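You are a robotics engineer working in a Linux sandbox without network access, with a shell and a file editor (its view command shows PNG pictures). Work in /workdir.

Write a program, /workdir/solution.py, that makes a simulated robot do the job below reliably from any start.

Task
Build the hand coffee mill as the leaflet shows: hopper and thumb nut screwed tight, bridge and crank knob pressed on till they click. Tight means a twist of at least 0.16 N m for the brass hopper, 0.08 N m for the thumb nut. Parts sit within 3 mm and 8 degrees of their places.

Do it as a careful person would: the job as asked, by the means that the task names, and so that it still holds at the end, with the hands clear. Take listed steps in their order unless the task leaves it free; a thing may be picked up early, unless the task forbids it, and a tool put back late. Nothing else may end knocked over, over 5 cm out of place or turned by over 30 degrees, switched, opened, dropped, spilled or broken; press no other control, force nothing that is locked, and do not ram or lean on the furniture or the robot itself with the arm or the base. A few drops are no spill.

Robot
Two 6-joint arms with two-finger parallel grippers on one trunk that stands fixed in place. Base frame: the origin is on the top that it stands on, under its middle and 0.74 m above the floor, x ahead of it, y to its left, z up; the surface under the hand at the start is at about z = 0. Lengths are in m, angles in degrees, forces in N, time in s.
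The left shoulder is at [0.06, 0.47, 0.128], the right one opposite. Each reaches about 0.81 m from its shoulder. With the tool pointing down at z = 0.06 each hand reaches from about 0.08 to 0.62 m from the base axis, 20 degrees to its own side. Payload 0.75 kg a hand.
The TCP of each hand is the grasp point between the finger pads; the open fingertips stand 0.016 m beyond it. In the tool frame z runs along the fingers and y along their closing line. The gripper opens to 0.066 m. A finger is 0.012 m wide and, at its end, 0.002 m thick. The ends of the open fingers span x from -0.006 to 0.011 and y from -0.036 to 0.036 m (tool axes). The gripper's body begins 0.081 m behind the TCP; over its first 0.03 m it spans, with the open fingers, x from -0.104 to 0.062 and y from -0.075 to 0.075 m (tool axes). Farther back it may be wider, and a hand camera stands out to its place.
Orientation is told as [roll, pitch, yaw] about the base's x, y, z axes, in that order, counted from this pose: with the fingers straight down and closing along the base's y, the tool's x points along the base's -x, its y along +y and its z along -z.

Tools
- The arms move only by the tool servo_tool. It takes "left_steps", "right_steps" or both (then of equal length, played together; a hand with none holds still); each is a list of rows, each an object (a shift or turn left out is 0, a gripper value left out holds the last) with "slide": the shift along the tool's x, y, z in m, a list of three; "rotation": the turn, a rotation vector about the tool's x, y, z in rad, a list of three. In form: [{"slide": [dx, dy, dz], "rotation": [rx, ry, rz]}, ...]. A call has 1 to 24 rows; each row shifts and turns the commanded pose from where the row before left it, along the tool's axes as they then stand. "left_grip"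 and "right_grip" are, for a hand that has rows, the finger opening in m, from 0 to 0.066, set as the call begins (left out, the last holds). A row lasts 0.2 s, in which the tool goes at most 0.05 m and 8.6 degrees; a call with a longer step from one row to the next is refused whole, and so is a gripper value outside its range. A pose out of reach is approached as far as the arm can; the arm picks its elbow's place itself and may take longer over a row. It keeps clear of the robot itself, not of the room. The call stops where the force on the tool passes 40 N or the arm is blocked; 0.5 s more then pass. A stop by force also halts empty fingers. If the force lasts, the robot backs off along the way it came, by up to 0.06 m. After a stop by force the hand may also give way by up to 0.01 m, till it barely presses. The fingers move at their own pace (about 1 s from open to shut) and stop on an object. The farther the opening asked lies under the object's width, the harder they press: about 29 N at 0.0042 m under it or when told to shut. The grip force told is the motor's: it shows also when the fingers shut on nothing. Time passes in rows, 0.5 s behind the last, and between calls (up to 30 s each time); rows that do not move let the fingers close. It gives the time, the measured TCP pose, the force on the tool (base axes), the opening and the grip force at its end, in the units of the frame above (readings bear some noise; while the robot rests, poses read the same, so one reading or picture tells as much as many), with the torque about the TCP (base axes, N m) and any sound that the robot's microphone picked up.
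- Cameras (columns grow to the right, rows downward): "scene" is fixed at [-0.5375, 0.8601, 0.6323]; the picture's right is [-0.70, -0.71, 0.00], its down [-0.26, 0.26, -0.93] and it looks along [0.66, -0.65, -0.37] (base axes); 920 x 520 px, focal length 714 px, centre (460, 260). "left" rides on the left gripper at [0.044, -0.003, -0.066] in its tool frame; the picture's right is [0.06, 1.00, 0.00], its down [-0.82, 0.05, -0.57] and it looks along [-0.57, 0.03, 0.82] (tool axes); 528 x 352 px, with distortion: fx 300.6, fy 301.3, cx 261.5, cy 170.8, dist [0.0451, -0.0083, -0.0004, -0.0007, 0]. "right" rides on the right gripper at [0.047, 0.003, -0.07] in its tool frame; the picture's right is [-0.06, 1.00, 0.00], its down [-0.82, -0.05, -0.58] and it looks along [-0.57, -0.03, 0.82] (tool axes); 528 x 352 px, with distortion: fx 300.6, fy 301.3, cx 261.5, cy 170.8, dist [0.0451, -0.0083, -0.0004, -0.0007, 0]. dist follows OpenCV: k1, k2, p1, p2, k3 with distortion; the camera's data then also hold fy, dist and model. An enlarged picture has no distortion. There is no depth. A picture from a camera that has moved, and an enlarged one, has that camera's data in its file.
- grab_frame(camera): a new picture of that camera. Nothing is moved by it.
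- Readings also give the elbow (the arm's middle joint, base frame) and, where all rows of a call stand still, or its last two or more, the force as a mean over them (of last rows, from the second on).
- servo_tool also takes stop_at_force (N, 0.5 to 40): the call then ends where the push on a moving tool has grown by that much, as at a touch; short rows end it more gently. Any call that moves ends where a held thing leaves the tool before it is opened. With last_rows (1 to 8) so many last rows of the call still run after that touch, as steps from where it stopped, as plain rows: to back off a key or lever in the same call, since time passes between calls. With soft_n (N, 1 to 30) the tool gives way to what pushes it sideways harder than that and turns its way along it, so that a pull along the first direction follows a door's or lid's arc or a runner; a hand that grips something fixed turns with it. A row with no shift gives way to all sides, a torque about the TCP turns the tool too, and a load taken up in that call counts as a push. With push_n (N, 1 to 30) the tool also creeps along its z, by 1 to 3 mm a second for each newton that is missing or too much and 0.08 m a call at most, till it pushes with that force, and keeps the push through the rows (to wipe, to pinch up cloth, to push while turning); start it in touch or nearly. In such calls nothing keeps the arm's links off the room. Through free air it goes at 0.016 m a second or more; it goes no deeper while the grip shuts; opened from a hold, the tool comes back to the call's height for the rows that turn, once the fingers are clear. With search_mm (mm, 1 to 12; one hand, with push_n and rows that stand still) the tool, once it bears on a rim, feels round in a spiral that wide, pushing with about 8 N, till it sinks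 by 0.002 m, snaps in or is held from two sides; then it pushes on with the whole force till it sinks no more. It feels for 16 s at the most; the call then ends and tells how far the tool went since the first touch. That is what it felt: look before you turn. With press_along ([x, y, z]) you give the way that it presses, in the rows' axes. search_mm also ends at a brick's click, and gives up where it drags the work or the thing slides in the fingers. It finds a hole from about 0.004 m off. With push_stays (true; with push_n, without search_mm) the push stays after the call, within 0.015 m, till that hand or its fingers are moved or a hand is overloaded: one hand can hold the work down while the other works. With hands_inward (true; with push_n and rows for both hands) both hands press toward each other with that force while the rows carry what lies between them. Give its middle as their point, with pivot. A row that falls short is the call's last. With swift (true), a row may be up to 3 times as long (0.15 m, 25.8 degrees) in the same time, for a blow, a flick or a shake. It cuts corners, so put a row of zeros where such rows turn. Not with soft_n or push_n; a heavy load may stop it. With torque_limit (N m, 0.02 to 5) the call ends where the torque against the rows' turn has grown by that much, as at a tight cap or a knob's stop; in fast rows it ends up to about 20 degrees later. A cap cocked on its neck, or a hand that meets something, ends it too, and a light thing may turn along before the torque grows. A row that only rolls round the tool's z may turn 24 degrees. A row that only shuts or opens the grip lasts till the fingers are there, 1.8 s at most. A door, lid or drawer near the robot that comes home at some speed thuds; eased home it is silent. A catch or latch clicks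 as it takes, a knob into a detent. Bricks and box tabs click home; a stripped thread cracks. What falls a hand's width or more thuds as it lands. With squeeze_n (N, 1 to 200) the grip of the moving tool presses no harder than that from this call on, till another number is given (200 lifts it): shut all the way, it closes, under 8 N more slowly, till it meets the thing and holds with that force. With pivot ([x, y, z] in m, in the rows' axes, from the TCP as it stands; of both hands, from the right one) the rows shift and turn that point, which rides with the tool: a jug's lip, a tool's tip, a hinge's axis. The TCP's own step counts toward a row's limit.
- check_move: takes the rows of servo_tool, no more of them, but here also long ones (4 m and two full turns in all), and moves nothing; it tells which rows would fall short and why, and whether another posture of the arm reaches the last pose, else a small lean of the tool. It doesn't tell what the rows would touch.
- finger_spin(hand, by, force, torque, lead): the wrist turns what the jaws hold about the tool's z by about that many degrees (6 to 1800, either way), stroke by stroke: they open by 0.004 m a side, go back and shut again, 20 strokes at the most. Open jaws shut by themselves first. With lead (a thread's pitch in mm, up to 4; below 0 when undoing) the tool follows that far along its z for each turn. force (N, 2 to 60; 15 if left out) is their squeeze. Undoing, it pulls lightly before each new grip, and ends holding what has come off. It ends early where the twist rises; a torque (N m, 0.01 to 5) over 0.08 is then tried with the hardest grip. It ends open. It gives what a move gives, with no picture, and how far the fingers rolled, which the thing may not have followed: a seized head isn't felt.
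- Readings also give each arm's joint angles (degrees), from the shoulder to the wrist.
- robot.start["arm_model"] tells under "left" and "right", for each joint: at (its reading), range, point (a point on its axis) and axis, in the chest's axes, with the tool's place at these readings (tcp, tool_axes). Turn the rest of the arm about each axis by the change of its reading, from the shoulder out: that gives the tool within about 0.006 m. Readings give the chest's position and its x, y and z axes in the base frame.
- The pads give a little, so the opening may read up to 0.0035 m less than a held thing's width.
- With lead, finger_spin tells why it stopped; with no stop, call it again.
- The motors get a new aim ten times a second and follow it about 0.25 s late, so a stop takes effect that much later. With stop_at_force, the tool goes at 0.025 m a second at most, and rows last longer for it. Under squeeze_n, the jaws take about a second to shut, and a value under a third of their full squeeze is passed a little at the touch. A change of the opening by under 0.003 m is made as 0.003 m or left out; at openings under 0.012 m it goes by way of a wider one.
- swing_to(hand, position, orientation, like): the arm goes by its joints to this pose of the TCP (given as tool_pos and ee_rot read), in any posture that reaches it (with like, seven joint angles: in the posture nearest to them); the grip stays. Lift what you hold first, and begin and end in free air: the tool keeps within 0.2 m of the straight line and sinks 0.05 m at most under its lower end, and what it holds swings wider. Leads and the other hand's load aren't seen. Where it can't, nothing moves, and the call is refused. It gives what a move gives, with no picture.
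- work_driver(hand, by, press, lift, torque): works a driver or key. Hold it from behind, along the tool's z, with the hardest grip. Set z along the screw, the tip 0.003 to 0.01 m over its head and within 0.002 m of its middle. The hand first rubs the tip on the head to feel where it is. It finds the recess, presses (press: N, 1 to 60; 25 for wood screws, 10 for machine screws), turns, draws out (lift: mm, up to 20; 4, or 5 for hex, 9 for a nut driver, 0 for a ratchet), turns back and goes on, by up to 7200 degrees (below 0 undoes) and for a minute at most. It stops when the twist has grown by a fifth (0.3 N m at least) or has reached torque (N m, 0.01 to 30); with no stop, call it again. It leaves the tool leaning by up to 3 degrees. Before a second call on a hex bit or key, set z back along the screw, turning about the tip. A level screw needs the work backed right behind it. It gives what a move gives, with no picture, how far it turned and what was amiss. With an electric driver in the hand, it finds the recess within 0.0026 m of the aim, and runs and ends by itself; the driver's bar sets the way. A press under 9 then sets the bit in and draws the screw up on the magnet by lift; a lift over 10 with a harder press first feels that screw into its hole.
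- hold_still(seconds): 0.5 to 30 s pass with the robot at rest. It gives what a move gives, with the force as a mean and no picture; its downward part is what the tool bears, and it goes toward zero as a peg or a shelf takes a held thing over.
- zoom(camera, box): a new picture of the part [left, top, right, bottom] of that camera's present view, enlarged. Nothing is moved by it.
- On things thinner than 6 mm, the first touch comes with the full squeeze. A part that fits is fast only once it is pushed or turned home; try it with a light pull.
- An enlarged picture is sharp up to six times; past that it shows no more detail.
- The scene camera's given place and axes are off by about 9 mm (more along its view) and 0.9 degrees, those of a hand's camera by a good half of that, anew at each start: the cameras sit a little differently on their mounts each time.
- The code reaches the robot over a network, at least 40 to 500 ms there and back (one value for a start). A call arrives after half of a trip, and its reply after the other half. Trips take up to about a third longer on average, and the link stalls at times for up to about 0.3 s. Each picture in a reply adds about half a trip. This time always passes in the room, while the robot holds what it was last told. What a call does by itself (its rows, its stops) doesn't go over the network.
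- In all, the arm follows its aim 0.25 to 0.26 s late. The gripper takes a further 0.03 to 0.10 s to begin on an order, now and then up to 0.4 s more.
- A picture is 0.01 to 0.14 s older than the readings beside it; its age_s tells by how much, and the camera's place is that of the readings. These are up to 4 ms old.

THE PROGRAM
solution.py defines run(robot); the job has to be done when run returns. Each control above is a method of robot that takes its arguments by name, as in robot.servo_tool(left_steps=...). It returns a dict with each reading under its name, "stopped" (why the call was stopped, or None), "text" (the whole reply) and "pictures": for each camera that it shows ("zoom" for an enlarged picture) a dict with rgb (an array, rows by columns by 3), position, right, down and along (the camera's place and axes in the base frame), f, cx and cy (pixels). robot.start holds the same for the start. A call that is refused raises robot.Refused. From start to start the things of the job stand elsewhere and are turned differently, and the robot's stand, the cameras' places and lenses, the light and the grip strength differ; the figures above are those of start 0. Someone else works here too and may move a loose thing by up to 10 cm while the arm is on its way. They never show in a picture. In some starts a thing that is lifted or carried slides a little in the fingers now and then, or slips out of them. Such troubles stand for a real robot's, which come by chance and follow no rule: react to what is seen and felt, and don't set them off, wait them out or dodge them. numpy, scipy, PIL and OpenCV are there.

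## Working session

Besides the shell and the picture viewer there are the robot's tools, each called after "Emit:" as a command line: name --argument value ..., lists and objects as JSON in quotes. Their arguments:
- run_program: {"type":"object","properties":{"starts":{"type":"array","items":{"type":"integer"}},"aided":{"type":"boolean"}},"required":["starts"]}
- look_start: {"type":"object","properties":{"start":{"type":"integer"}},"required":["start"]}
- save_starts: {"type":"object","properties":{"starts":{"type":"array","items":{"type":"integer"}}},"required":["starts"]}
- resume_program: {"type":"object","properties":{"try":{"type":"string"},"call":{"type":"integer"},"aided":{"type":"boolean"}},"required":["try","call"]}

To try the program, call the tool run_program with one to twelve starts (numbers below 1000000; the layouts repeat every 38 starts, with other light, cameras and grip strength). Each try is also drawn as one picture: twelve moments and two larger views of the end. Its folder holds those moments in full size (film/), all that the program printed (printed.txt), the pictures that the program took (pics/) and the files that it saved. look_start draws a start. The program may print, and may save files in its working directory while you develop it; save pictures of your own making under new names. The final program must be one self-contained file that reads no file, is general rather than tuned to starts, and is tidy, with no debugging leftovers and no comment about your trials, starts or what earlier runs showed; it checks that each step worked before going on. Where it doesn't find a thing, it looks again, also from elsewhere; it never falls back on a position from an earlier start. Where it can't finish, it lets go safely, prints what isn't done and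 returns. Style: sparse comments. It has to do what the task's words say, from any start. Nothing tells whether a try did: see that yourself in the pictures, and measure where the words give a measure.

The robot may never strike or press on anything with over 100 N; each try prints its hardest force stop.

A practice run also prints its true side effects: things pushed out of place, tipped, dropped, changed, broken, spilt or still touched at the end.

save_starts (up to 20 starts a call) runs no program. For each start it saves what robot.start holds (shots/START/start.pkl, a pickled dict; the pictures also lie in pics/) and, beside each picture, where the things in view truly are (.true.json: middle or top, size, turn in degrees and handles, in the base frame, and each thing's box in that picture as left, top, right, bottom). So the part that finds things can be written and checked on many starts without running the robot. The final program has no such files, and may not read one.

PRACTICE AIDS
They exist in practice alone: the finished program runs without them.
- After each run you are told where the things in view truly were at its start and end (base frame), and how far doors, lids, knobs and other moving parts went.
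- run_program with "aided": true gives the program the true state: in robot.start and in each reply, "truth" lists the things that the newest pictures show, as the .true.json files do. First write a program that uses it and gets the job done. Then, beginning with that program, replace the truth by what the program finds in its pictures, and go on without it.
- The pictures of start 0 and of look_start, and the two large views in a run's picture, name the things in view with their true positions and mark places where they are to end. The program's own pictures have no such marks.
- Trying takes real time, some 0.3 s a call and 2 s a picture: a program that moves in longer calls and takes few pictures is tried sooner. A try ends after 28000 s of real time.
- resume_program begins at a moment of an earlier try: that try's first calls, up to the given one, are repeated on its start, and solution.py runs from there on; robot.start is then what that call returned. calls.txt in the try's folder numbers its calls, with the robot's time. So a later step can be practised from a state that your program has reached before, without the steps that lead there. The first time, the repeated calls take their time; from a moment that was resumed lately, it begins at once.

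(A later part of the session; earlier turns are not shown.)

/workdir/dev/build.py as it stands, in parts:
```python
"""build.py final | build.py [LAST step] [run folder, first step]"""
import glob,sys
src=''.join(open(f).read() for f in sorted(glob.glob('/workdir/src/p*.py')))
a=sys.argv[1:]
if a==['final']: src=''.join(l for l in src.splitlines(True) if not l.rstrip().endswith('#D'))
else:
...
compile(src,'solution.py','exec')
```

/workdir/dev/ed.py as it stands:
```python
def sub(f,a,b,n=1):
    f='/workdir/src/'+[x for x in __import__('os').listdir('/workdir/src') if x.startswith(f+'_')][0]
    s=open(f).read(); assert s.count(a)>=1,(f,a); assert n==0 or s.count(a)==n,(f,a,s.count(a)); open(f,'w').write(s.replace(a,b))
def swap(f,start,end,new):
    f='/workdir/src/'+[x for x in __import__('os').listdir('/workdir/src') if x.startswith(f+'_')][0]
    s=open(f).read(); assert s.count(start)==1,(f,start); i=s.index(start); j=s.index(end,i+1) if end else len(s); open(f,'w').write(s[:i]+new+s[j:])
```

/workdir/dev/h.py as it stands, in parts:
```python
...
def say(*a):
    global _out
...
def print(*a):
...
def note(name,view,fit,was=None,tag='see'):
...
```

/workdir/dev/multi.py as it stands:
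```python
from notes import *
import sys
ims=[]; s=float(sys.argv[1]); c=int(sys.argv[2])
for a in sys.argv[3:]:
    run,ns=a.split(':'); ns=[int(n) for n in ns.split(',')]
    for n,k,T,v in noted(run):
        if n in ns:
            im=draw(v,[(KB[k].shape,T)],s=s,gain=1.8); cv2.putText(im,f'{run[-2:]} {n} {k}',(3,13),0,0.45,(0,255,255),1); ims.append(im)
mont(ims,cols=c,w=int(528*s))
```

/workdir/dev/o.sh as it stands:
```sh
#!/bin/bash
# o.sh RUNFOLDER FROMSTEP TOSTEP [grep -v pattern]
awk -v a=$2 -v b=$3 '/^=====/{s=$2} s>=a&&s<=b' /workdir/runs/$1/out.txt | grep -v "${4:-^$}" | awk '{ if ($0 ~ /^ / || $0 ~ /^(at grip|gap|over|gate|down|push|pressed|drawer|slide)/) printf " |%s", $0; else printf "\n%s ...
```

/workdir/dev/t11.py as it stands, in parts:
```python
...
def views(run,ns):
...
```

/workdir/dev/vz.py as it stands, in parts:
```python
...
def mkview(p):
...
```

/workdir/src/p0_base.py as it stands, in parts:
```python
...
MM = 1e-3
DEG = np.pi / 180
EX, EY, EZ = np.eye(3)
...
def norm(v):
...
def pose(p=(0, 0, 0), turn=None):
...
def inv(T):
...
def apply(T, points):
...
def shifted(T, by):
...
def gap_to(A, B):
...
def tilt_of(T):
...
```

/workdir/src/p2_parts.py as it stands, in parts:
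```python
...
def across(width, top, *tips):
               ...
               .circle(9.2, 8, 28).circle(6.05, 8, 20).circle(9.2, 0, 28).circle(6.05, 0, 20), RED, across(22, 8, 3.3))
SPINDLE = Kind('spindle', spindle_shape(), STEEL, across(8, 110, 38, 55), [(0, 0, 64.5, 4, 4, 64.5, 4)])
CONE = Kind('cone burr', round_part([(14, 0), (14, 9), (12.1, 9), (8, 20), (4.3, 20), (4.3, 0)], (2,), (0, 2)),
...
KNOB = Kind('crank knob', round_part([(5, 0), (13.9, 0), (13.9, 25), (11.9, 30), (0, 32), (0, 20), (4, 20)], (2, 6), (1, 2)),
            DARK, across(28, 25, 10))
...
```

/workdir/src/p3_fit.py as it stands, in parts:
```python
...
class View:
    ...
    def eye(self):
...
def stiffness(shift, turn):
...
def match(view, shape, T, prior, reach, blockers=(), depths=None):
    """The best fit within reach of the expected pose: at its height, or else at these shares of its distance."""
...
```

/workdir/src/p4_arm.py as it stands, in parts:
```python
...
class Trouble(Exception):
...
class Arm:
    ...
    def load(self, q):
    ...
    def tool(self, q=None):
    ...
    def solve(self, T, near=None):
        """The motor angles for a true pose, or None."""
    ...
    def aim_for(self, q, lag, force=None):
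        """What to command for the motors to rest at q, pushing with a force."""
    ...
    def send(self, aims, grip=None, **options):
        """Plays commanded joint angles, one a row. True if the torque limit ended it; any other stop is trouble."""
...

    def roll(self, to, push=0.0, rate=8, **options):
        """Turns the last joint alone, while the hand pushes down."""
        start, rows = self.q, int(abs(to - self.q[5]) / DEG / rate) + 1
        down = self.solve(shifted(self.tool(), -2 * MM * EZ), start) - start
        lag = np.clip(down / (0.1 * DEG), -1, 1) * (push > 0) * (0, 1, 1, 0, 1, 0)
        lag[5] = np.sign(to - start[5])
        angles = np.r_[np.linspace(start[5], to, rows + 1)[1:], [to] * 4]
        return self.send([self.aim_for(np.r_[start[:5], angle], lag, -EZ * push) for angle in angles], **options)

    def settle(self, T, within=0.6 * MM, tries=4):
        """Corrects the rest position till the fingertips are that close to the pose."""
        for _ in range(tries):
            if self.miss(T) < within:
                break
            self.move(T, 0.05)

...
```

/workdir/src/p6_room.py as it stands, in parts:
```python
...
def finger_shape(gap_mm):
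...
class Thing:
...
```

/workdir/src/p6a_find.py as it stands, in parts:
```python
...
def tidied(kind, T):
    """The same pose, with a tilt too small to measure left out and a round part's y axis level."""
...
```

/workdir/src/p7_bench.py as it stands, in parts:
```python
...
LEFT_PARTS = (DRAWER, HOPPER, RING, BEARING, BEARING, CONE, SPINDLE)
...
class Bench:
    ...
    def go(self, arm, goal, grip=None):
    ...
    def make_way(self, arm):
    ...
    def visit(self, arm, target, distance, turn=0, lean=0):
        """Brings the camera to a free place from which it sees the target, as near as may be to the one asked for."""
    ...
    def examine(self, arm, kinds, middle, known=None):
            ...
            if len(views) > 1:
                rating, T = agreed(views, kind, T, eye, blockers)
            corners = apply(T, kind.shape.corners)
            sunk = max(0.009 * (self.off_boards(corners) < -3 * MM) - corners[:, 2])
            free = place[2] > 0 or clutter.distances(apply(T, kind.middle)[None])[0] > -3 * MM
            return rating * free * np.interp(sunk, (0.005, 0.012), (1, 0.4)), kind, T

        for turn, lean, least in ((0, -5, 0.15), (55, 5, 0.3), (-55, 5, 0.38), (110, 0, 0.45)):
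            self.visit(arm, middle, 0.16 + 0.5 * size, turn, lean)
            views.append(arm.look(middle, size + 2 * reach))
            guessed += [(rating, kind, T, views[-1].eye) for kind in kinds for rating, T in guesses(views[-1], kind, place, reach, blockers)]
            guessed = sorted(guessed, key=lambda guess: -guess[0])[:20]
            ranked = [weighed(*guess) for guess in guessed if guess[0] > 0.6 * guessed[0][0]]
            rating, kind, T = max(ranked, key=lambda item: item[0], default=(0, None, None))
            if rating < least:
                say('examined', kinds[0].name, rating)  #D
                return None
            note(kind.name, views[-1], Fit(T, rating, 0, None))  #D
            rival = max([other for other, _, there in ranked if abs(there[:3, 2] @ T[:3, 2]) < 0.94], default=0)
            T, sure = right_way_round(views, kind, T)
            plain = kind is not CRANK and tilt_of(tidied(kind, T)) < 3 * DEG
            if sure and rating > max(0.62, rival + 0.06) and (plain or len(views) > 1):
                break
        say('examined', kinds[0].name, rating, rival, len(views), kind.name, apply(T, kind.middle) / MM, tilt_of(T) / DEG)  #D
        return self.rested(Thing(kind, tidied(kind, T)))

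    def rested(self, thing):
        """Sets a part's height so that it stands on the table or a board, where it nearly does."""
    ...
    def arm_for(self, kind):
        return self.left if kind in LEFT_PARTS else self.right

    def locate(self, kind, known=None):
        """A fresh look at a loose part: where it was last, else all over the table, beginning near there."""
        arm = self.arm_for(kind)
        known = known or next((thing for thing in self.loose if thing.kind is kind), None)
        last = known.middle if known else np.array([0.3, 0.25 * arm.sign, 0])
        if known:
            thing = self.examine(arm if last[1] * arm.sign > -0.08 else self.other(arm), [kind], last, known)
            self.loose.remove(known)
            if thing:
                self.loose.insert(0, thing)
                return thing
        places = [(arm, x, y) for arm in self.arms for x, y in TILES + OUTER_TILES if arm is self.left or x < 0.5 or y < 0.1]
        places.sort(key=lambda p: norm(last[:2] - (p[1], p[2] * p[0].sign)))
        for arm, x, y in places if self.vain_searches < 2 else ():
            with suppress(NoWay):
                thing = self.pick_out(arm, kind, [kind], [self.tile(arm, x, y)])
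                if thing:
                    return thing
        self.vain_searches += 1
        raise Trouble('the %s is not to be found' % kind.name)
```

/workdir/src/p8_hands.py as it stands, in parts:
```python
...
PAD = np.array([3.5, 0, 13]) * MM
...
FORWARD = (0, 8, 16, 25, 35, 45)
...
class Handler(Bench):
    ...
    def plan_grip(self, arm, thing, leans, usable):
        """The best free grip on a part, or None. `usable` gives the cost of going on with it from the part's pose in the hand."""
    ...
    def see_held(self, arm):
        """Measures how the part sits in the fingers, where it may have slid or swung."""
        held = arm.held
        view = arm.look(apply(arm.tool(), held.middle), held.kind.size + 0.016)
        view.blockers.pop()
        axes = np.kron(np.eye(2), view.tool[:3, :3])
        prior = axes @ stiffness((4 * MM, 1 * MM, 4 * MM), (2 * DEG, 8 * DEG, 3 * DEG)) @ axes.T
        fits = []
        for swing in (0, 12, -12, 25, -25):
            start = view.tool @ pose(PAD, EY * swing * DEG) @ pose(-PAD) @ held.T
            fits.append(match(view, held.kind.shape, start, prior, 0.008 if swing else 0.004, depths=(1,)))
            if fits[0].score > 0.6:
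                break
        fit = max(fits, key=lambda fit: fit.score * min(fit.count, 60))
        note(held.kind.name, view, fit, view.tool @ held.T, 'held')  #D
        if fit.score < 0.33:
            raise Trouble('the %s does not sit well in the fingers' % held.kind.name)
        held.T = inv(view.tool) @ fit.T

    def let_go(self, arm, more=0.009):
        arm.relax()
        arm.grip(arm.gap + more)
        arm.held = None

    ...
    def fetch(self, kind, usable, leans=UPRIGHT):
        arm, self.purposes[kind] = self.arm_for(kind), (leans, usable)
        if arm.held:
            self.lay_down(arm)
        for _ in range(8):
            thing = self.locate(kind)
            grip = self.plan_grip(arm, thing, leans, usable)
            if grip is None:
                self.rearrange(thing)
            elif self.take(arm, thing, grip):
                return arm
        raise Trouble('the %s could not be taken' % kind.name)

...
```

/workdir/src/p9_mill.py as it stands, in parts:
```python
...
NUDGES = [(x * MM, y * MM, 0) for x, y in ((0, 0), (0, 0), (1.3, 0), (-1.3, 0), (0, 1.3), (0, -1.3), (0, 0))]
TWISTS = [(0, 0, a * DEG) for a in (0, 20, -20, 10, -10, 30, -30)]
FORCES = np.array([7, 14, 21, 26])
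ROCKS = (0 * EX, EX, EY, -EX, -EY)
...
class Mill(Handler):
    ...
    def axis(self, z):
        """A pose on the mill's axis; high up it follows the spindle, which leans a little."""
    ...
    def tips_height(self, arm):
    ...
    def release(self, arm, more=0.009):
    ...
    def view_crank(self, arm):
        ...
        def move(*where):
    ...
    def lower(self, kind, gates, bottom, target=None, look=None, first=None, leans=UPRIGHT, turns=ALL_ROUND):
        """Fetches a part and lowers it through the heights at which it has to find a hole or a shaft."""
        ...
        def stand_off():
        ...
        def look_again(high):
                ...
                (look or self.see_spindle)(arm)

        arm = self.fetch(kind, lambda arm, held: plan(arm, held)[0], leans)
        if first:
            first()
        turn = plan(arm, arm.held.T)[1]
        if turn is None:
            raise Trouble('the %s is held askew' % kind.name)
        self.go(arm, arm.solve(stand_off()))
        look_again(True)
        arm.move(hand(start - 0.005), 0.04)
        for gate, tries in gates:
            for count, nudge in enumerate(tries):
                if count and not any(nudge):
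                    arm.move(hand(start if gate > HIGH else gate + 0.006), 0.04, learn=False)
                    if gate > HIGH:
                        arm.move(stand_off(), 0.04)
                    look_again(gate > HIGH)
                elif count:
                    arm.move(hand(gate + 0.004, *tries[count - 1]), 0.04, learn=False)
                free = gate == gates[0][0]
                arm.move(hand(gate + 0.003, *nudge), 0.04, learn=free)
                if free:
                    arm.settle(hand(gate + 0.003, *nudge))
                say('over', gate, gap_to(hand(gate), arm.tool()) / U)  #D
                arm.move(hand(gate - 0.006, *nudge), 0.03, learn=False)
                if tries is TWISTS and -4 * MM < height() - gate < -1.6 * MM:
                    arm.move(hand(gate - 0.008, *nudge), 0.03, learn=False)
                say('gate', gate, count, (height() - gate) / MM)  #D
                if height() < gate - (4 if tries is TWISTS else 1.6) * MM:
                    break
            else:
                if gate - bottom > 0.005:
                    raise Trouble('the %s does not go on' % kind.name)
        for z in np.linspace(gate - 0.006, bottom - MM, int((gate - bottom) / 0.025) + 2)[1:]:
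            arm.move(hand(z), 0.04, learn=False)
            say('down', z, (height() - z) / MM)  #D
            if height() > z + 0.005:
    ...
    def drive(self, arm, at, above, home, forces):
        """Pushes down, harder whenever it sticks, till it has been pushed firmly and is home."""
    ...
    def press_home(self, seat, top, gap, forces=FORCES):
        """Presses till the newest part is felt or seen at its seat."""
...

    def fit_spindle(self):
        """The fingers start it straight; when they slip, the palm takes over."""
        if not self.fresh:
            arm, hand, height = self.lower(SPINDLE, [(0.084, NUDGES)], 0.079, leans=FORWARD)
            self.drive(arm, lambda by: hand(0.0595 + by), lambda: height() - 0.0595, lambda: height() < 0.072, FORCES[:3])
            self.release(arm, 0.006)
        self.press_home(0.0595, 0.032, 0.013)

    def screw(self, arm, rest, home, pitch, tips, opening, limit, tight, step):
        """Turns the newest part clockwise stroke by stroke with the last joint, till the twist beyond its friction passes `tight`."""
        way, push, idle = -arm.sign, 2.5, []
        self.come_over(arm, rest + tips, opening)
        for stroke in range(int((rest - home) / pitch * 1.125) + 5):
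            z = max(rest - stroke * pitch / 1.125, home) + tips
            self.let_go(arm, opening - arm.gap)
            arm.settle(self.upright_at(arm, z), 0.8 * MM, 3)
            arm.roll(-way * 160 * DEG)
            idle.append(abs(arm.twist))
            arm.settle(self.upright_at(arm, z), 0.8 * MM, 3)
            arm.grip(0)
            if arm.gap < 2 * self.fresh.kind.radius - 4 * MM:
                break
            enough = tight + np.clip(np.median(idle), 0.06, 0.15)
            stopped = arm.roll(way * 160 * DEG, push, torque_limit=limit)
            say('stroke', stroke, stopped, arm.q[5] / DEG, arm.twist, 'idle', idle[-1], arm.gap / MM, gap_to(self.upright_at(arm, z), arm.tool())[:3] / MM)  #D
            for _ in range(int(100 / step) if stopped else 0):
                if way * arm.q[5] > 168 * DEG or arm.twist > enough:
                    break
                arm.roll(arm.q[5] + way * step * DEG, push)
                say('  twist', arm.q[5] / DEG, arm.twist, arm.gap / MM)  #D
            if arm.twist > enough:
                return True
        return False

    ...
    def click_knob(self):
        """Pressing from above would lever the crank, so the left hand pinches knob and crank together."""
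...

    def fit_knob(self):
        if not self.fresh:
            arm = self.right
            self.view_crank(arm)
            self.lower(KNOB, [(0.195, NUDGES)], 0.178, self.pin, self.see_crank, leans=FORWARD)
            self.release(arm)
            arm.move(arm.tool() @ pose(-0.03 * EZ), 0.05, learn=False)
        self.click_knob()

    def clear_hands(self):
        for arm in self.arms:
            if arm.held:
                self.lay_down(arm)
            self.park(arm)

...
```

```bash
cd /workdir/dev && cat > e1.py <<'EOF'
from ed import *
# knob by the left arm
sub('p7', "        return self.left if kind in LEFT_PARTS else self.right\n", "        return self.left if kind in LEFT_PARTS or kind is KNOB else self.right\n")
sub('p7', "np.array([0.3, 0.25 * arm.sign, 0])", "np.array([0.3, 0.25 if kind in LEFT_PARTS else -0.25, 0])")
sub('p8', """            thing = self.locate(kind)
            grip = self.plan_grip(arm, thing, leans, usable)
""", """            thing = self.locate(kind)
            self.make_way(arm)
            grip = self.plan_grip(arm, thing, leans, usable)
""")
swap('p9', "    def fit_knob(self):", "    def clear_hands", '''    def fit_knob(self):
        """The pin is far for the right arm, which therefore only puts the knob within reach of the left."""
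        arm = self.left
        if not self.fresh:
            self.view_crank(arm)
            self.lower(KNOB, [(0.195, NUDGES)], 0.178, self.pin, self.see_crank)
            self.release(arm)
            arm.move(arm.tool() @ pose(-0.03 * EZ), 0.05, learn=False)
        self.click_knob()

''')
sub('p9', """        for gate, tries in gates:
            for count""", """        for gate, tries in gates:
            depth = (10 if kind is KNOB else 4 if tries is TWISTS else 1.6) * MM
            for count""")
sub('p9', """                if tries is TWISTS and -4 * MM < height() - gate < -1.6 * MM:
                    arm.move(hand(gate - 0.008, *nudge), 0.03, learn=False)
""", """                if -depth < height() - gate < -1.6 * MM:
                    arm.move(hand(gate - depth - 0.004, *nudge), 0.03, learn=False)
""")
sub('p9', "if height() < gate - (4 if tries is TWISTS else 1.6) * MM:", "if height() < gate - depth:")
# examine skips views that cannot be reached
sub('p7', """            self.visit(arm, middle, 0.16 + 0.5 * size, turn, lean)
""", """            try:
                self.visit(arm, middle, 0.16 + 0.5 * size, turn, lean)
            except NoWay:
                continue
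""")
sub('p7', """        say('examined', kinds[0].name, rating, rival, len(views), kind.name, apply(T, kind.middle) / MM, tilt_of(T) / DEG)  #D
        return self.rested(Thing(kind, tidied(kind, T)))
""", """        if views: say('examined', kinds[0].name, rating, rival, len(views), kind.name, apply(T, kind.middle) / MM, tilt_of(T) / DEG)  #D
        return self.rested(Thing(kind, tidied(kind, T))) if views else None
""")
# spindle
sub('p2', "across(8, 110, 38, 55)", "across(8, 110, 60, 45)")
swap('p9', "    def fit_spindle(self):", "    def screw", '''    def fit_spindle(self):
        """The fingers keep it straight, and slide along it till the palm takes over the push."""
        arm, seat, palm = self.left, 0.0595, 0.032

        def above():
            return self.tips_height(arm) - palm - seat

        def at(by):
            foot = self.axis(0.08)[:3, 3]
            return pose(foot, rock * 0.8 * DEG) @ pose(-foot) @ hand(seat + by - slide)

        if not self.fresh:
            _, hand, height = self.lower(SPINDLE, [(0.084, NUDGES)], 0.079, leans=FORWARD)
            slide = above() + seat - height()
            for count, rock in enumerate(ROCKS):
                self.drive(arm, at, above, lambda: above() < 3 * MM, FORCES * (1 + 0.05 * count))
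                if above() < 0.01:
                    break
            self.release(arm, 0.006)
            self.fresh.T[2, 3] = seat + max(above(), 0)
        self.press_home(seat, palm, 0.013)

''')
# steps of a stroke keep to one posture
swap('p4', "    def roll(self", "    def settle", '''    def roll(self, to, push=0.0, posture=None, **options):
        """Turns the last joint alone, while the hand pushes down."""
        posture = self.q if posture is None else posture
        down = self.solve(shifted(self.tool(posture), -2 * MM * EZ), posture) - posture
        lag = np.clip(down / (0.1 * DEG), -1, 1) * (push > 0) * (0, 1, 1, 0, 1, 0)
        lag[5] = np.sign(to - self.q[5])
        angles = np.r_[np.linspace(self.q[5], to, int(abs(to - self.q[5]) / (8 * DEG)) + 2)[1:], [to] * 4]
        return self.send([self.aim_for(np.r_[posture[:5], angle], lag, -EZ * push) for angle in angles], **options)

''')
sub('p9', """            enough = tight + np.clip(np.median(idle), 0.06, 0.15)
""", """            posture, enough = arm.q, tight + np.clip(np.median(idle), 0.06, 0.15)
""")
sub('p9', """                if way * arm.q[5] > 168 * DEG or arm.twist > enough:
                    break
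                arm.roll(arm.q[5] + way * step * DEG, push)
                say('  twist', arm.q[5] / DEG, arm.twist, arm.gap / MM)  #D
""", """                astray = norm((arm.tool() - self.axis(z))[:2, 3]) > 5 * MM
                if way * arm.q[5] > 168 * DEG or arm.twist > enough or astray:
                    break
                arm.roll(arm.q[5] + way * step * DEG, push, posture)
                say('  twist', arm.q[5] / DEG, arm.twist, arm.gap / MM, (arm.tool() - self.axis(z))[:3, 3] / MM, arm.force)  #D
""")
EOF
python3 e1.py && grep -n "rate" ../src/*.py | head; cat sv.py; cat > t17.py <<'EOF'
from t11 import *
import sys,time
def held_views(run):
    out=[]; last=None
    for n,name,kw,d in x0.load(f'/workdir/runs/{run}/log.pkl'):
        if name=='zoom': last=d
        if name=='note' and kw.get('tag')=='held' and kw['score']<0.6:
            v=mkview(last['pictures']['zoom']); v.tag,v.T,v.camera=kw['view']; v.tool=kw['tool']; v.blockers=[(finger_shape(round(kw['gap']/MM,1)),v.tool)]; v.n=n; v.was=kw['was']; v.score=kw['score']; out.append(v)
    return out
KB={k.name:k for k in list(globals().values()) if isinstance(k,Kind)}
for run in sys.argv[1:]:
  for view in held_views(run):
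    kind=KB[view.tag]; held=inv(view.tool)@view.was
    axes = np.kron(np.eye(2), view.tool[:3, :3])
    prior = axes @ stiffness((4 * MM, 1 * MM, 4 * MM), (2 * DEG, 8 * DEG, 3 * DEG)) @ axes.T
    r=[]; t=time.time()
    for swing in (0,12,-12,25,-25,45,-45,65,-65,85,-85):
        start = view.tool @ pose(PAD, EY * swing * DEG) @ pose(-PAD) @ held
        f=match(view, kind.shape, start, prior, 0.008 if swing else 0.004, depths=(1,))
        r.append(f'{swing}:{f.score:.2f}/{f.count}')
    print(run[4:],view.n,kind.name,round(view.score,2),' '.join(r),round(time.time()-t,1))
EOF
python3 t17.py 047_start109 047_start78 047_start87 047_start91 047_start79 047_start86 047_start93 047_start80 2>&1 | cut -c1-230
```

```text
../src/p1_shape.py:58:        for k, (r, z) in enumerate(profile):
../src/p1_shape.py:91:                rate = rays @ planes[:, :3].T
../src/p1_shape.py:92:                t = -(points @ planes[:, :3].T + planes[:, 3]) / np.where(abs(rate) < 1e-9, 1e-9, rate)
../src/p1_shape.py:93:                first = np.maximum(np.where(rate < 0, t, -1).max(1), 0)
../src/p1_shape.py:94:                hidden |= np.minimum(np.where(rate >= 0, t, 9).min(1), reach) - first > skin
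../src/p3_fit.py:97:def pixel_rates(view, points, normals, origin):
../src/p3_fit.py:118:        rates, misses, counts, weights = [], [], [], []
../src/p3_fit.py:123:                rates.append(pixel_rates(view, points, normals, T[:3, 3]))
../src/p3_fit.py:127:        if not rates:
../src/p3_fit.py:129:        J, miss, worth = np.vstack(rates), np.concatenate(misses), np.concatenate(counts)
from vz import *
import x0,functools
np.set_printoptions(precision=2,suppress=True,linewidth=200)
KN={'mill case':CASE,'grounds drawer':DRAWER,'ball bearing':BEARING,'spindle':SPINDLE,'cone burr':CONE,'ring burr':RING,'brass hopper':HOPPER,'bearing bridge':BRIDGE,'hopper lid':LID,'spacer':SPACER,'crank':CRANK,'thumb nut':NUT,'crank knob':KNOB}
def survey(path):
    L=x0.load(glob.glob(f'/workdir/runs/{path}/log.pkl')[0]); out=[]; last=None; tr={}
    for n,name,kw,d in L:
        if 'truth' in d:
            for t in x0.truth(d): tr[t['name'],tuple(t['centre'])]=t
        if name=='zoom': last=d['pictures']['zoom']
        if name=='note' and 'view' in kw:
            v=mkview(last); v.tag,v.T,v.camera=kw['view']; v.side=kw['side']; v.tool=kw['tool']; v.blockers=[(finger_shape(round(kw['gap']/MM,1)),v.tool)]; v.n=n; out.append(v)
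    return out,list(tr.values())
start109 211 drawer 0.59 0:0.60/215 12:0.35/211 -12:0.39/200 25:0.30/194 -25:0.30/160 45:0.25/172 -45:0.25/136 65:0.24/76 -65:0.27/106 85:0.24/119 -85:0.31/106 0.3
start109 291 spindle 0.47 0:0.48/69 12:0.44/113 -12:0.34/65 25:0.42/100 -25:0.38/109 45:0.48/115 -45:0.33/56 65:0.35/95 -65:0.35/53 85:0.37/123 -85:0.37/54 0.3
start78 278 spindle 0.57 0:0.60/89 12:0.43/106 -12:0.50/65 25:0.38/93 -25:0.58/8 45:0.36/97 -45:0.31/66 65:0.40/112 -65:0.31/62 85:0.28/126 -85:0.35/60 0.3
start78 282 spindle 0.6 0:0.60/90 12:0.59/111 -12:0.57/69 25:0.52/113 -25:0.49/90 45:0.46/102 -45:0.48/61 65:0.40/116 -65:0.36/62 85:0.40/126 -85:0.29/63 0.3
start78 410 hopper 0.54 0:0.54/218 12:0.32/181 -12:0.32/204 25:0.29/136 -25:0.37/192 45:0.28/44 -45:0.32/192 65:0.35/50 -65:0.24/159 85:0.26/54 -85:0.23/96 0.3
start78 414 hopper 0.54 0:0.55/217 12:0.33/181 -12:0.34/199 25:0.30/127 -25:0.37/195 45:0.31/49 -45:0.38/193 65:0.37/51 -65:0.24/163 85:0.22/97 -85:0.19/109 0.3
start87 194 drawer 0.57 0:0.57/185 12:0.33/178 -12:0.34/159 25:0.28/184 -25:0.35/135 45:0.23/174 -45:0.34/118 65:0.29/66 -65:0.32/102 85:0.27/115 -85:0.31/99 0.3
start87 402 hopper 0.48 0:0.48/217 12:0.33/168 -12:0.34/200 25:0.32/139 -25:0.36/195 45:0.32/45 -45:0.29/158 65:0.37/48 -65:0.23/164 85:0.19/109 -85:0.24/108 0.3
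start87 406 hopper 0.51 0:0.52/217 12:0.33/175 -12:0.30/198 25:0.30/129 -25:0.27/172 45:0.33/43 -45:0.37/192 65:0.35/51 -65:0.23/158 85:0.21/104 -85:0.22/100 0.3
start91 168 drawer 0.57 0:0.58/213 12:0.34/207 -12:0.38/209 25:0.26/193 -25:0.34/147 45:0.18/167 -45:0.30/127 65:0.29/63 -65:0.32/108 85:0.20/117 -85:0.28/107 0.3
start91 172 drawer 0.58 0:0.59/213 12:0.36/207 -12:0.38/171 25:0.26/193 -25:0.32/146 45:0.29/176 -45:0.35/129 65:0.40/65 -65:0.34/106 85:0.23/125 -85:0.32/109 0.3
start91 364 hopper 0.53 0:0.53/217 12:0.32/181 -12:0.32/204 25:0.28/131 -25:0.26/189 45:0.30/63 -45:0.30/199 65:0.33/51 -65:0.21/206 85:0.18/140 -85:0.17/142 0.3
start91 367 hopper 0.53 0:0.53/217 12:0.33/181 -12:0.30/204 25:0.30/141 -25:0.36/203 45:0.27/55 -45:0.28/199 65:0.32/64 -65:0.21/200 85:0.20/142 -85:0.19/141 0.3
start91 377 hopper 0.49 0:0.48/218 12:0.35/193 -12:0.39/204 25:0.31/155 -25:0.31/199 45:0.32/56 -45:0.26/177 65:0.31/70 -65:0.26/188 85:0.22/141 -85:0.25/139 0.3
start79 197 drawer 0.6 0:0.60/212 12:0.38/206 -12:0.40/202 25:0.26/193 -25:0.29/156 45:0.31/167 -45:0.31/124 65:0.33/70 -65:0.27/113 85:0.20/118 -85:0.33/108 0.3
start79 402 hopper 0.44 0:0.45/233 12:0.35/212 -12:0.43/201 25:0.28/159 -25:0.33/197 45:0.22/137 -45:0.22/185 65:0.25/69 -65:0.17/167 85:0.26/65 -85:0.21/142 0.3
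start79 407 hopper 0.49 0:0.50/233 12:0.35/216 -12:0.43/201 25:0.31/156 -25:0.31/188 45:0.26/139 -45:0.34/186 65:0.30/59 -65:0.21/178 85:0.28/67 -85:0.21/142 0.3
start86 231 drawer 0.57 0:0.56/188 12:0.27/184 -12:0.34/185 25:0.26/177 -25:0.28/148 45:0.17/172 -45:0.27/120 65:0.26/69 -65:0.27/104 85:0.23/123 -85:0.25/102 0.3
start86 234 drawer 0.6 0:0.60/187 12:0.33/191 -12:0.34/165 25:0.23/188 -25:0.30/151 45:0.30/173 -45:0.30/124 65:0.34/66 -65:0.33/102 85:0.33/120 -85:0.27/100 0.3
start86 444 hopper 0.47 0:0.47/211 12:0.29/178 -12:0.27/201 25:0.29/137 -25:0.21/192 45:0.25/52 -45:0.28/193 65:0.31/49 -65:0.14/182 85:0.15/126 -85:0.14/143 0.3
start86 447 hopper 0.49 0:0.49/209 12:0.28/168 -12:0.24/207 25:0.27/128 -25:0.25/201 45:0.29/47 -45:0.18/172 65:0.32/50 -65:0.16/173 85:0.14/146 -85:0.15/133 0.3
start86 1288 crank knob 0.39 0:0.25/79 12:0.19/70 -12:0.27/68 25:0.23/59 -25:0.41/78 45:0.20/88 -45:0.84/88 65:0.21/88 -65:0.70/35 85:0.26/84 -85:0.36/81 0.2
start93 220 drawer 0.55 0:0.55/203 12:0.36/212 -12:0.38/184 25:0.28/199 -25:0.34/160 45:0.27/173 -45:0.29/123 65:0.28/71 -65:0.29/105 85:0.34/118 -85:0.37/102 0.3
start93 669 crank 0.59 0:0.59/139 12:0.40/139 -12:0.50/133 25:0.35/133 -25:0.30/118 45:0.28/124 -45:0.20/136 65:0.35/57 -65:0.30/137 85:0.29/52 -85:0.32/144 0.3
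start80 236 drawer 0.52 0:0.52/131 12:0.51/133 -12:0.52/141 25:0.39/111 -25:0.37/156 45:0.45/85 -45:0.30/195 65:0.41/93 -65:0.26/174 85:0.50/98 -85:0.35/63 0.3
start80 273 drawer 0.59 0:0.59/208 12:0.39/207 -12:0.41/216 25:0.36/189 -25:0.36/162 45:0.31/175 -45:0.34/144 65:0.34/76 -65:0.33/112 85:0.26/121 -85:0.38/121 0.3
start80 462 hopper 0.59 0:0.59/212 12:0.35/187 -12:0.30/197 25:0.32/137 -25:0.28/191 45:0.31/60 -45:0.24/204 65:0.34/50 -65:0.25/202 85:0.19/140 -85:0.21/147 0.3
start80 465 hopper 0.57 0:0.57/212 12:0.33/162 -12:0.33/200 25:0.36/126 -25:0.29/192 45:0.35/55 -45:0.24/182 65:0.37/70 -65:0.27/205 85:0.23/138 -85:0.25/147 0.3
start80 851 crank 0.58 0:0.58/146 12:0.46/139 -12:0.50/146 25:0.38/138 -25:0.35/97 45:0.38/98 -45:0.42/100 65:0.41/49 -65:0.33/149 85:0.39/50 -85:0.34/101 0.3
```

```bash
cd /workdir/dev && python3 multi.py 0.9 3 047_start109:287,291 047_start78:282 && cat > t18.py <<'EOF'
import sys; sys.argv=sys.argv[:1]
from t17 import *
view=[v for v in held_views('047_start109') if v.n==291][0]
kind=KB[view.tag]; held=inv(view.tool)@view.was
axes = np.kron(np.eye(2), view.tool[:3, :3])
prior = axes @ stiffness((4 * MM, 1 * MM, 4 * MM), (2 * DEG, 8 * DEG, 3 * DEG)) @ axes.T
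for swing in range(-180,180,10):
    start = view.tool @ pose(PAD, EY * swing * DEG) @ pose(-PAD) @ held
    f=match(view, kind.shape, start, prior, 0.008, depths=(1,))
    print(f'{swing}:{f.score:.2f}/{f.count}',end=' ')
print([t for t in view.truth if t['name']=='spindle'], view.tool)
EOF
python3 t18.py
```

```text
-180:0.37/140 -170:0.50/107 -160:0.42/120 -150:0.53/89 -140:0.60/86 -130:0.59/81 -120:0.54/79 -110:0.53/64 -100:0.42/68 -90:0.39/62 -80:0.40/53 -70:0.37/52 -60:0.38/53 -50:0.37/51 -40:0.30/69 -30:0.25/99 -20:0.43/98 -10:0.33/69 0:0.48/69 10:0.40/120 20:0.43/115 30:0.43/112 40:0.47/110 50:0.47/115 60:0.37/118 70:0.37/136 80:0.37/145 90:0.38/118 100:0.36/110 110:0.43/130 120:0.46/128 130:0.43/121 140:0.42/101 150:0.31/96 160:0.41/101 170:0.37/99 Traceback (most recent call last):
  File "/workdir/dev/t18.py", line 11, in <module>
    print([t for t in view.truth if t['name']=='spindle'], view.tool)
                      ^^^^^^^^^^
AttributeError: 'View' object has no attribute 'truth'
```

View /tmp/a.png

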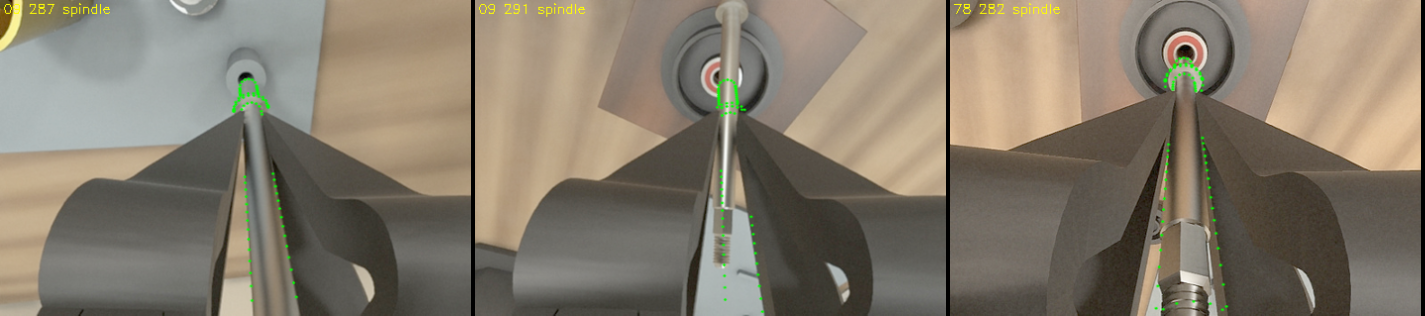

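```bash
cd /workdir/dev && cat > e2.py <<'EOF'
from ed import *
swap('p8', "        fits = []\n        for swing in (0, 12", "    def let_go", '''        def fitted(swing, slide, trust):
            start = view.tool @ pose(PAD + EZ * slide * held.kind.height, EY * swing * DEG) @ pose(-PAD) @ held.T
            fit = match(view, held.kind.shape, start, prior, 0.008 if swing else 0.004, depths=(1,))
            return trust * fit.score * min(fit.count, 60), fit

        options = [(0, 0, 1)] + [(0, slide, 0.88) for slide in (0.06, 0.12, 0.18)] + [
            (side * swing, 0, 0.92 - swing / 300) for swing in (12, 25, 45, 65, 85) for side in (1, -1)]
        fit = max((fitted(*option) for option in options), key=lambda item: item[0])[1]
        note(held.kind.name, view, fit, view.tool @ held.T, 'held')  #D
        before = held.T
        if fit.score > 0.33:
            held.T = inv(view.tool) @ fit.T
        if held.T is before or norm(gap_to(before, held.T)[3:]) > 30 * DEG:
            raise Trouble('the %s does not sit well in the fingers' % held.kind.name)

''')
sub('p8', "@ axes.T\n        def fitted", "@ axes.T\n\n        def fitted")
EOF
python3 e2.py && cat > t19.py <<'EOF'
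from t11 import *
import sys
KB={k.name:k for k in list(globals().values()) if isinstance(k,Kind)}
options = [(0, 0, 1)] + [(0, slide, 0.88) for slide in (0.06, 0.12, 0.18)] + [(side * swing, 0, 0.92 - swing / 300) for swing in (12, 25, 45, 65, 85) for side in (1, -1)]
for run in sys.argv[1:]:
  last=None; k=0
  for n,name,kw,d in x0.load(f'/workdir/runs/{run}/log.pkl'):
    if name=='zoom': last=d
    if name=='note' and kw.get('tag')=='held':
        view=mkview(last['pictures']['zoom']); tag,T,view.camera=kw['view']; view.tool=kw['tool']; view.blockers=[(finger_shape(round(kw['gap']/MM,1)),view.tool)]
        kind=KB[tag]; held=inv(view.tool)@kw['was']; k+=1
        axes = np.kron(np.eye(2), view.tool[:3, :3])
        prior = axes @ stiffness((4 * MM, 1 * MM, 4 * MM), (2 * DEG, 8 * DEG, 3 * DEG)) @ axes.T
        R=[]
        for swing,slide,trust in options:
            start = view.tool @ pose(PAD + EZ * slide * kind.height, EY * swing * DEG) @ pose(-PAD) @ held
            f=match(view, kind.shape, start, prior, 0.008 if swing else 0.004, depths=(1,)); R.append((trust*f.score*min(f.count,60),swing,slide,f))
        b=max(R,key=lambda r:r[0])
        if b is not R[0]: print(run[4:],n,tag,b[1:3],round(R[0][3].score,2),R[0][3].count,'->',round(b[3].score,2),b[3].count,(gap_to(T,b[3].T)/np.r_[[MM]*3,[DEG]*3]).round(1))
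  print(run,k,'views')
EOF
python3 t19.py 047_start109 047_start78 047_start87 047_start91 047_start79 047_start86 047_start93 047_start80 047_start84 047_start89 047_start90 2>&1 | cut -c1-200
```

```text
047_start109 6 views
start78 278 spindle (0, 0.12) 0.6 89 -> 0.74 107 [  2.5   0.  -12.5   0.9   1.2   0. ]
start78 282 spindle (0, 0.12) 0.6 90 -> 0.86 101 [  1.6  -3.  -13.6   0.2  -0.7   0.1]
047_start78 28 views
047_start87 30 views
047_start91 30 views
047_start79 48 views
start86 945 crank knob (25, 0) 0.57 35 -> 0.63 84 [-0.  -0.2 -0.   0.  -0.1  0.6]
start86 1288 crank knob (-45, 0) 0.25 79 -> 0.84 88 [-0.5  6.5  0.3  9.3  0.4 -0.9]
047_start86 48 views
047_start93 30 views
047_start80 32 views
047_start84 29 views
047_start89 29 views
047_start90 27 views
```

```bash
cd /workdir
python3 dev/build.py 99 044_start47 15
```

```text
044_start47 ['===== 15 the crank knob call 802 t 2725']
```

Emit:
resume_program --try "044_start47" --call 802 --aided true

```text
start 47: the program ran to its end; ended at 1852 s after 89 calls; force stops 0; side effects: none; picture: runs/048_start47/film.png
truly, at the start (base frame, m): mill case middle [0.331, -0.003, 0.045], turned -42.0 degrees; grounds drawer middle [0.231, 0.337, 0.029], turned 10.0 degrees; ball bearing middle [0.298, 0.245, 0.013], turned 38.0 degrees; ball bearing middle [0.153, 0.28, 0.004], turned -60.0 degrees; spindle middle [0.445, 0.345, 0.074], turned -90.0 degrees; cone burr middle [0.431, 0.14, 0.019], turned -87.0 degrees; ring burr middle [0.39, 0.368, 0.022], turned 33.0 degrees; hopper lid middle [0.227, -0.301, 0.015], turned 18.0 degrees; spacer middle [0.21, -0.374, 0.004], turned 92.0 degrees; crank middle [0.33, -0.368, 0.022], turned 118.0 degrees; brass hopper middle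 [0.489, 0.262, 0.04], turned 172.0 degrees; bearing bridge middle [0.249, -0.163, 0.016], turned -55.0 degrees; thumb nut middle [0.404, -0.212, 0.017], turned 28.0 degrees; crank knob middle [0.412, -0.136, 0.014], turned -172.0 degrees; burr board middle [0.36, 0.26, 0.017], turned -90.0 degrees; crank board middle [0.36, -0.29, 0.008], turned -90.0 degrees
truly, at the end (base frame, m): mill case middle [0.2, 0.001, 0.045], turned 93.0 degrees; spindle middle [0.199, 0.001, 0.124], turned 148.0 degrees; cone burr middle [0.199, 0.001, 0.096], turned 159.0 degrees; ring burr middle [0.2, 0.001, 0.093], turned -15.0 degrees; hopper lid middle [0.2, 0.001, 0.156], turned -13.0 degrees; spacer middle [0.199, 0.002, 0.166], turned -179.0 degrees; crank middle [0.197, 0.041, 0.181], turned 93.0 degrees; brass hopper middle [0.2, 0.001, 0.111], turned 126.0 degrees; bearing bridge middle [0.2, 0.001, 0.143], turned 26.0 degrees; thumb nut middle [0.199, 0.002, 0.186], turned -6.0 degrees; crank knob middle [0.195, 0.081, 0.19], turned -160.0 degrees; crank board middle [0.36, -0.29, 0.008], turned -90.0 degrees; burr board middle [0.36, 0.26, 0.017], turned -90.0 degrees; mill leaflet middle [0.63, -0.275, 0.133], turned -90.0 degrees
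The mill is built. 891 258
```

```bash
cd /workdir; W=900 dev/o.sh 048_start47 15 16; grep -o "built#[0-9]*\|held#[0-9]*" runs/048_start47/out.txt | tr '\n' ' '
```

```text
===== 15 the crank knob call 802 t 0 | see#807 mill 0.65 446 [1.2 -1.6 -0.7 -0.4 0.2 -1.9] | built#808 crank 0.63 105 [0.3 -1.9 -0.2 3.1 -2.6 0.4] | see#811 crank knob 0.77 | see#813 crank knob 0.71 
examined crank knob 0.71 0 2 crank knob [406.3 -140.9 13.3] 90.3
grip crank knob inf False
grip crank knob 52.3 (45.0 0.040 [62.4 56.1 47.3 -38.6 103.3 -28.6])
grip crank knob 52.3 (45.0 0.040 [62.4 56.1 47.3 -38.6 103.3 -28.6]) | see#816 crank knob 0.82 94 [-0.5 -1.0 1.6 0 0 0.1] |at grip [0.76 0.36 0.11] |gap 26.6 | held#823 crank knob 0.85 57 [0 1.7 -0.1 0.3 0.0 0]
grip crank knob inf False
grip crank knob inf False
grip crank knob inf False
grip crank knob inf False | see#834 crank knob 0.89 
examined crank knob 0.89 0 1 crank knob [358.9 1.6 16.2] 0.131
grip crank knob 0.31 (0.00 0.040 [56.7 47.3 47.9 0.1 85.5 3.0]) | see#836 crank knob 0.86 91 [-0.23 0.46 0.39 0.22 0.05 -0.00] |at grip [0.4 -0.5 -3.6] |gap 27.0 | held#846 crank knob 0.78 83 [-0.56 1.18 -0.00 0.37 0.33 -0.00] | see#849 mill 0.70 154 [-0.09 0.66 -0.04 0.17 0.02 -0.04] | held#850 crank knob 0.78 83 [-0.10 0.03 0.06 -0.01 0.20 -0.02] | built#851 crank 0.66 43 [-3.3 0.7 0.3 5.4 1.5 -0.4] |over 0.195 [-0.2 0.1 3.1 0.1 -0.1 0.3] |gate 0.195 0 -6.4 | see#861 mill 0.65 153 [0.05 0.59 0.18 0.09 -0.14 0.06] | held#862 crank knob 0.76 83 [-0.04 0.06 -0.00 0.22 0.08 -0.00] | built#863 crank 0.80 48 [1.5 3.7 0.2 -2.2 -0.8 0.2] |over 0.195 [-0.5 0.4 3.1 -0.2 -0.1 -0.3] |gate 0.195 1 -13.6 |down 0.177 -0.42 | see#873 mill 0.59 450 [-0.02 -1.21 -0.35 -0.20 0.11 -0.02] | built#874 crank knob 0.90 93 [0.2 0.9 -1.8 -2.3 -0.3 0.0] | built#877 crank knob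 0.85 75 [-2.5 -1.4 0.4 0.2 0 0.0]
pinch 39.1 True
TRUE case [200.0 1.0] y93 t0 z0..90 | spindle [-1.00 0.00] y148 t1 z59..189 | burr [-1.00 0.00] y159 t1 z86..106 | burr [0.00 0.00] y-15 t0 z80..106 | lid [0.00 0.00] y-13 t0 z150..161 | spacer [-1.00 1.00] y-179 t2 z161..170 | crank [-3.0 40.0] y93 t3 z166..196 | hopper [0.00 0.00] y126 t0 z80..142 | bridge [0.00 0.00] y26 t0 z136..150 | nut [-1.00 1.00] y-6 t1 z178..194 | knob [-5.0 80.0] y-160 t3 z174..207
===== 16 clearing the hands call 889 t 254
TRUE case [200.0 1.0] y93 t0 z0..90 | spindle [-1.00 0.00] y148 t1 z59..189 | burr [-1.00 0.00] y159 t1 z86..106 | burr [0.00 0.00] y-15 t0 z80..106 | lid [0.00 0.00] y-13 t0 z150..161 | spacer [-1.00 1.00] y-179 t2 z161..170 | crank [-3.0 40.0] y93 t3 z166..196 | hopper [0.00 0.00] y126 t0 z80..142 | bridge [0.00 0.00] y26 t0 z136..150 | nut [-1.00 1.00] y-6 t1 z178..194 | knob [-5.0 80.0] y-160 t3 z174..207
!! 891 The mill is built. 891 258
built#808 held#823 held#846 held#850 built#851 held#862 built#863 built#874 built#877 
```

```bash
cd /workdir/dev && python3 multi.py 1.0 3 048_start47:808,851,863
```

```text
(no output)
```

View /tmp/a.png

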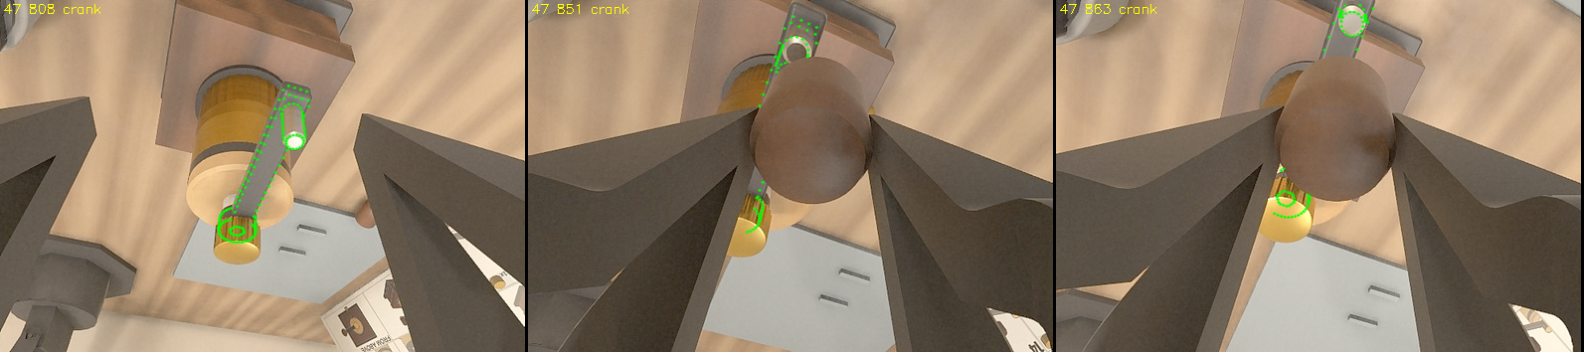

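```bash
cd /workdir/dev && cat > e3.py <<'EOF'
from ed import *
sub('p9', """        self.go(arm, arm.solve(stand_off()))
        look_again(True)
""", """        self.go(arm, arm.solve(stand_off()))
        arm.settle(stand_off(), 2 * MM, 1)
        look_again(True)
""")
EOF
python3 e3.py; cd ..; python3 dev/build.py 99
```

```text
(no output)
```

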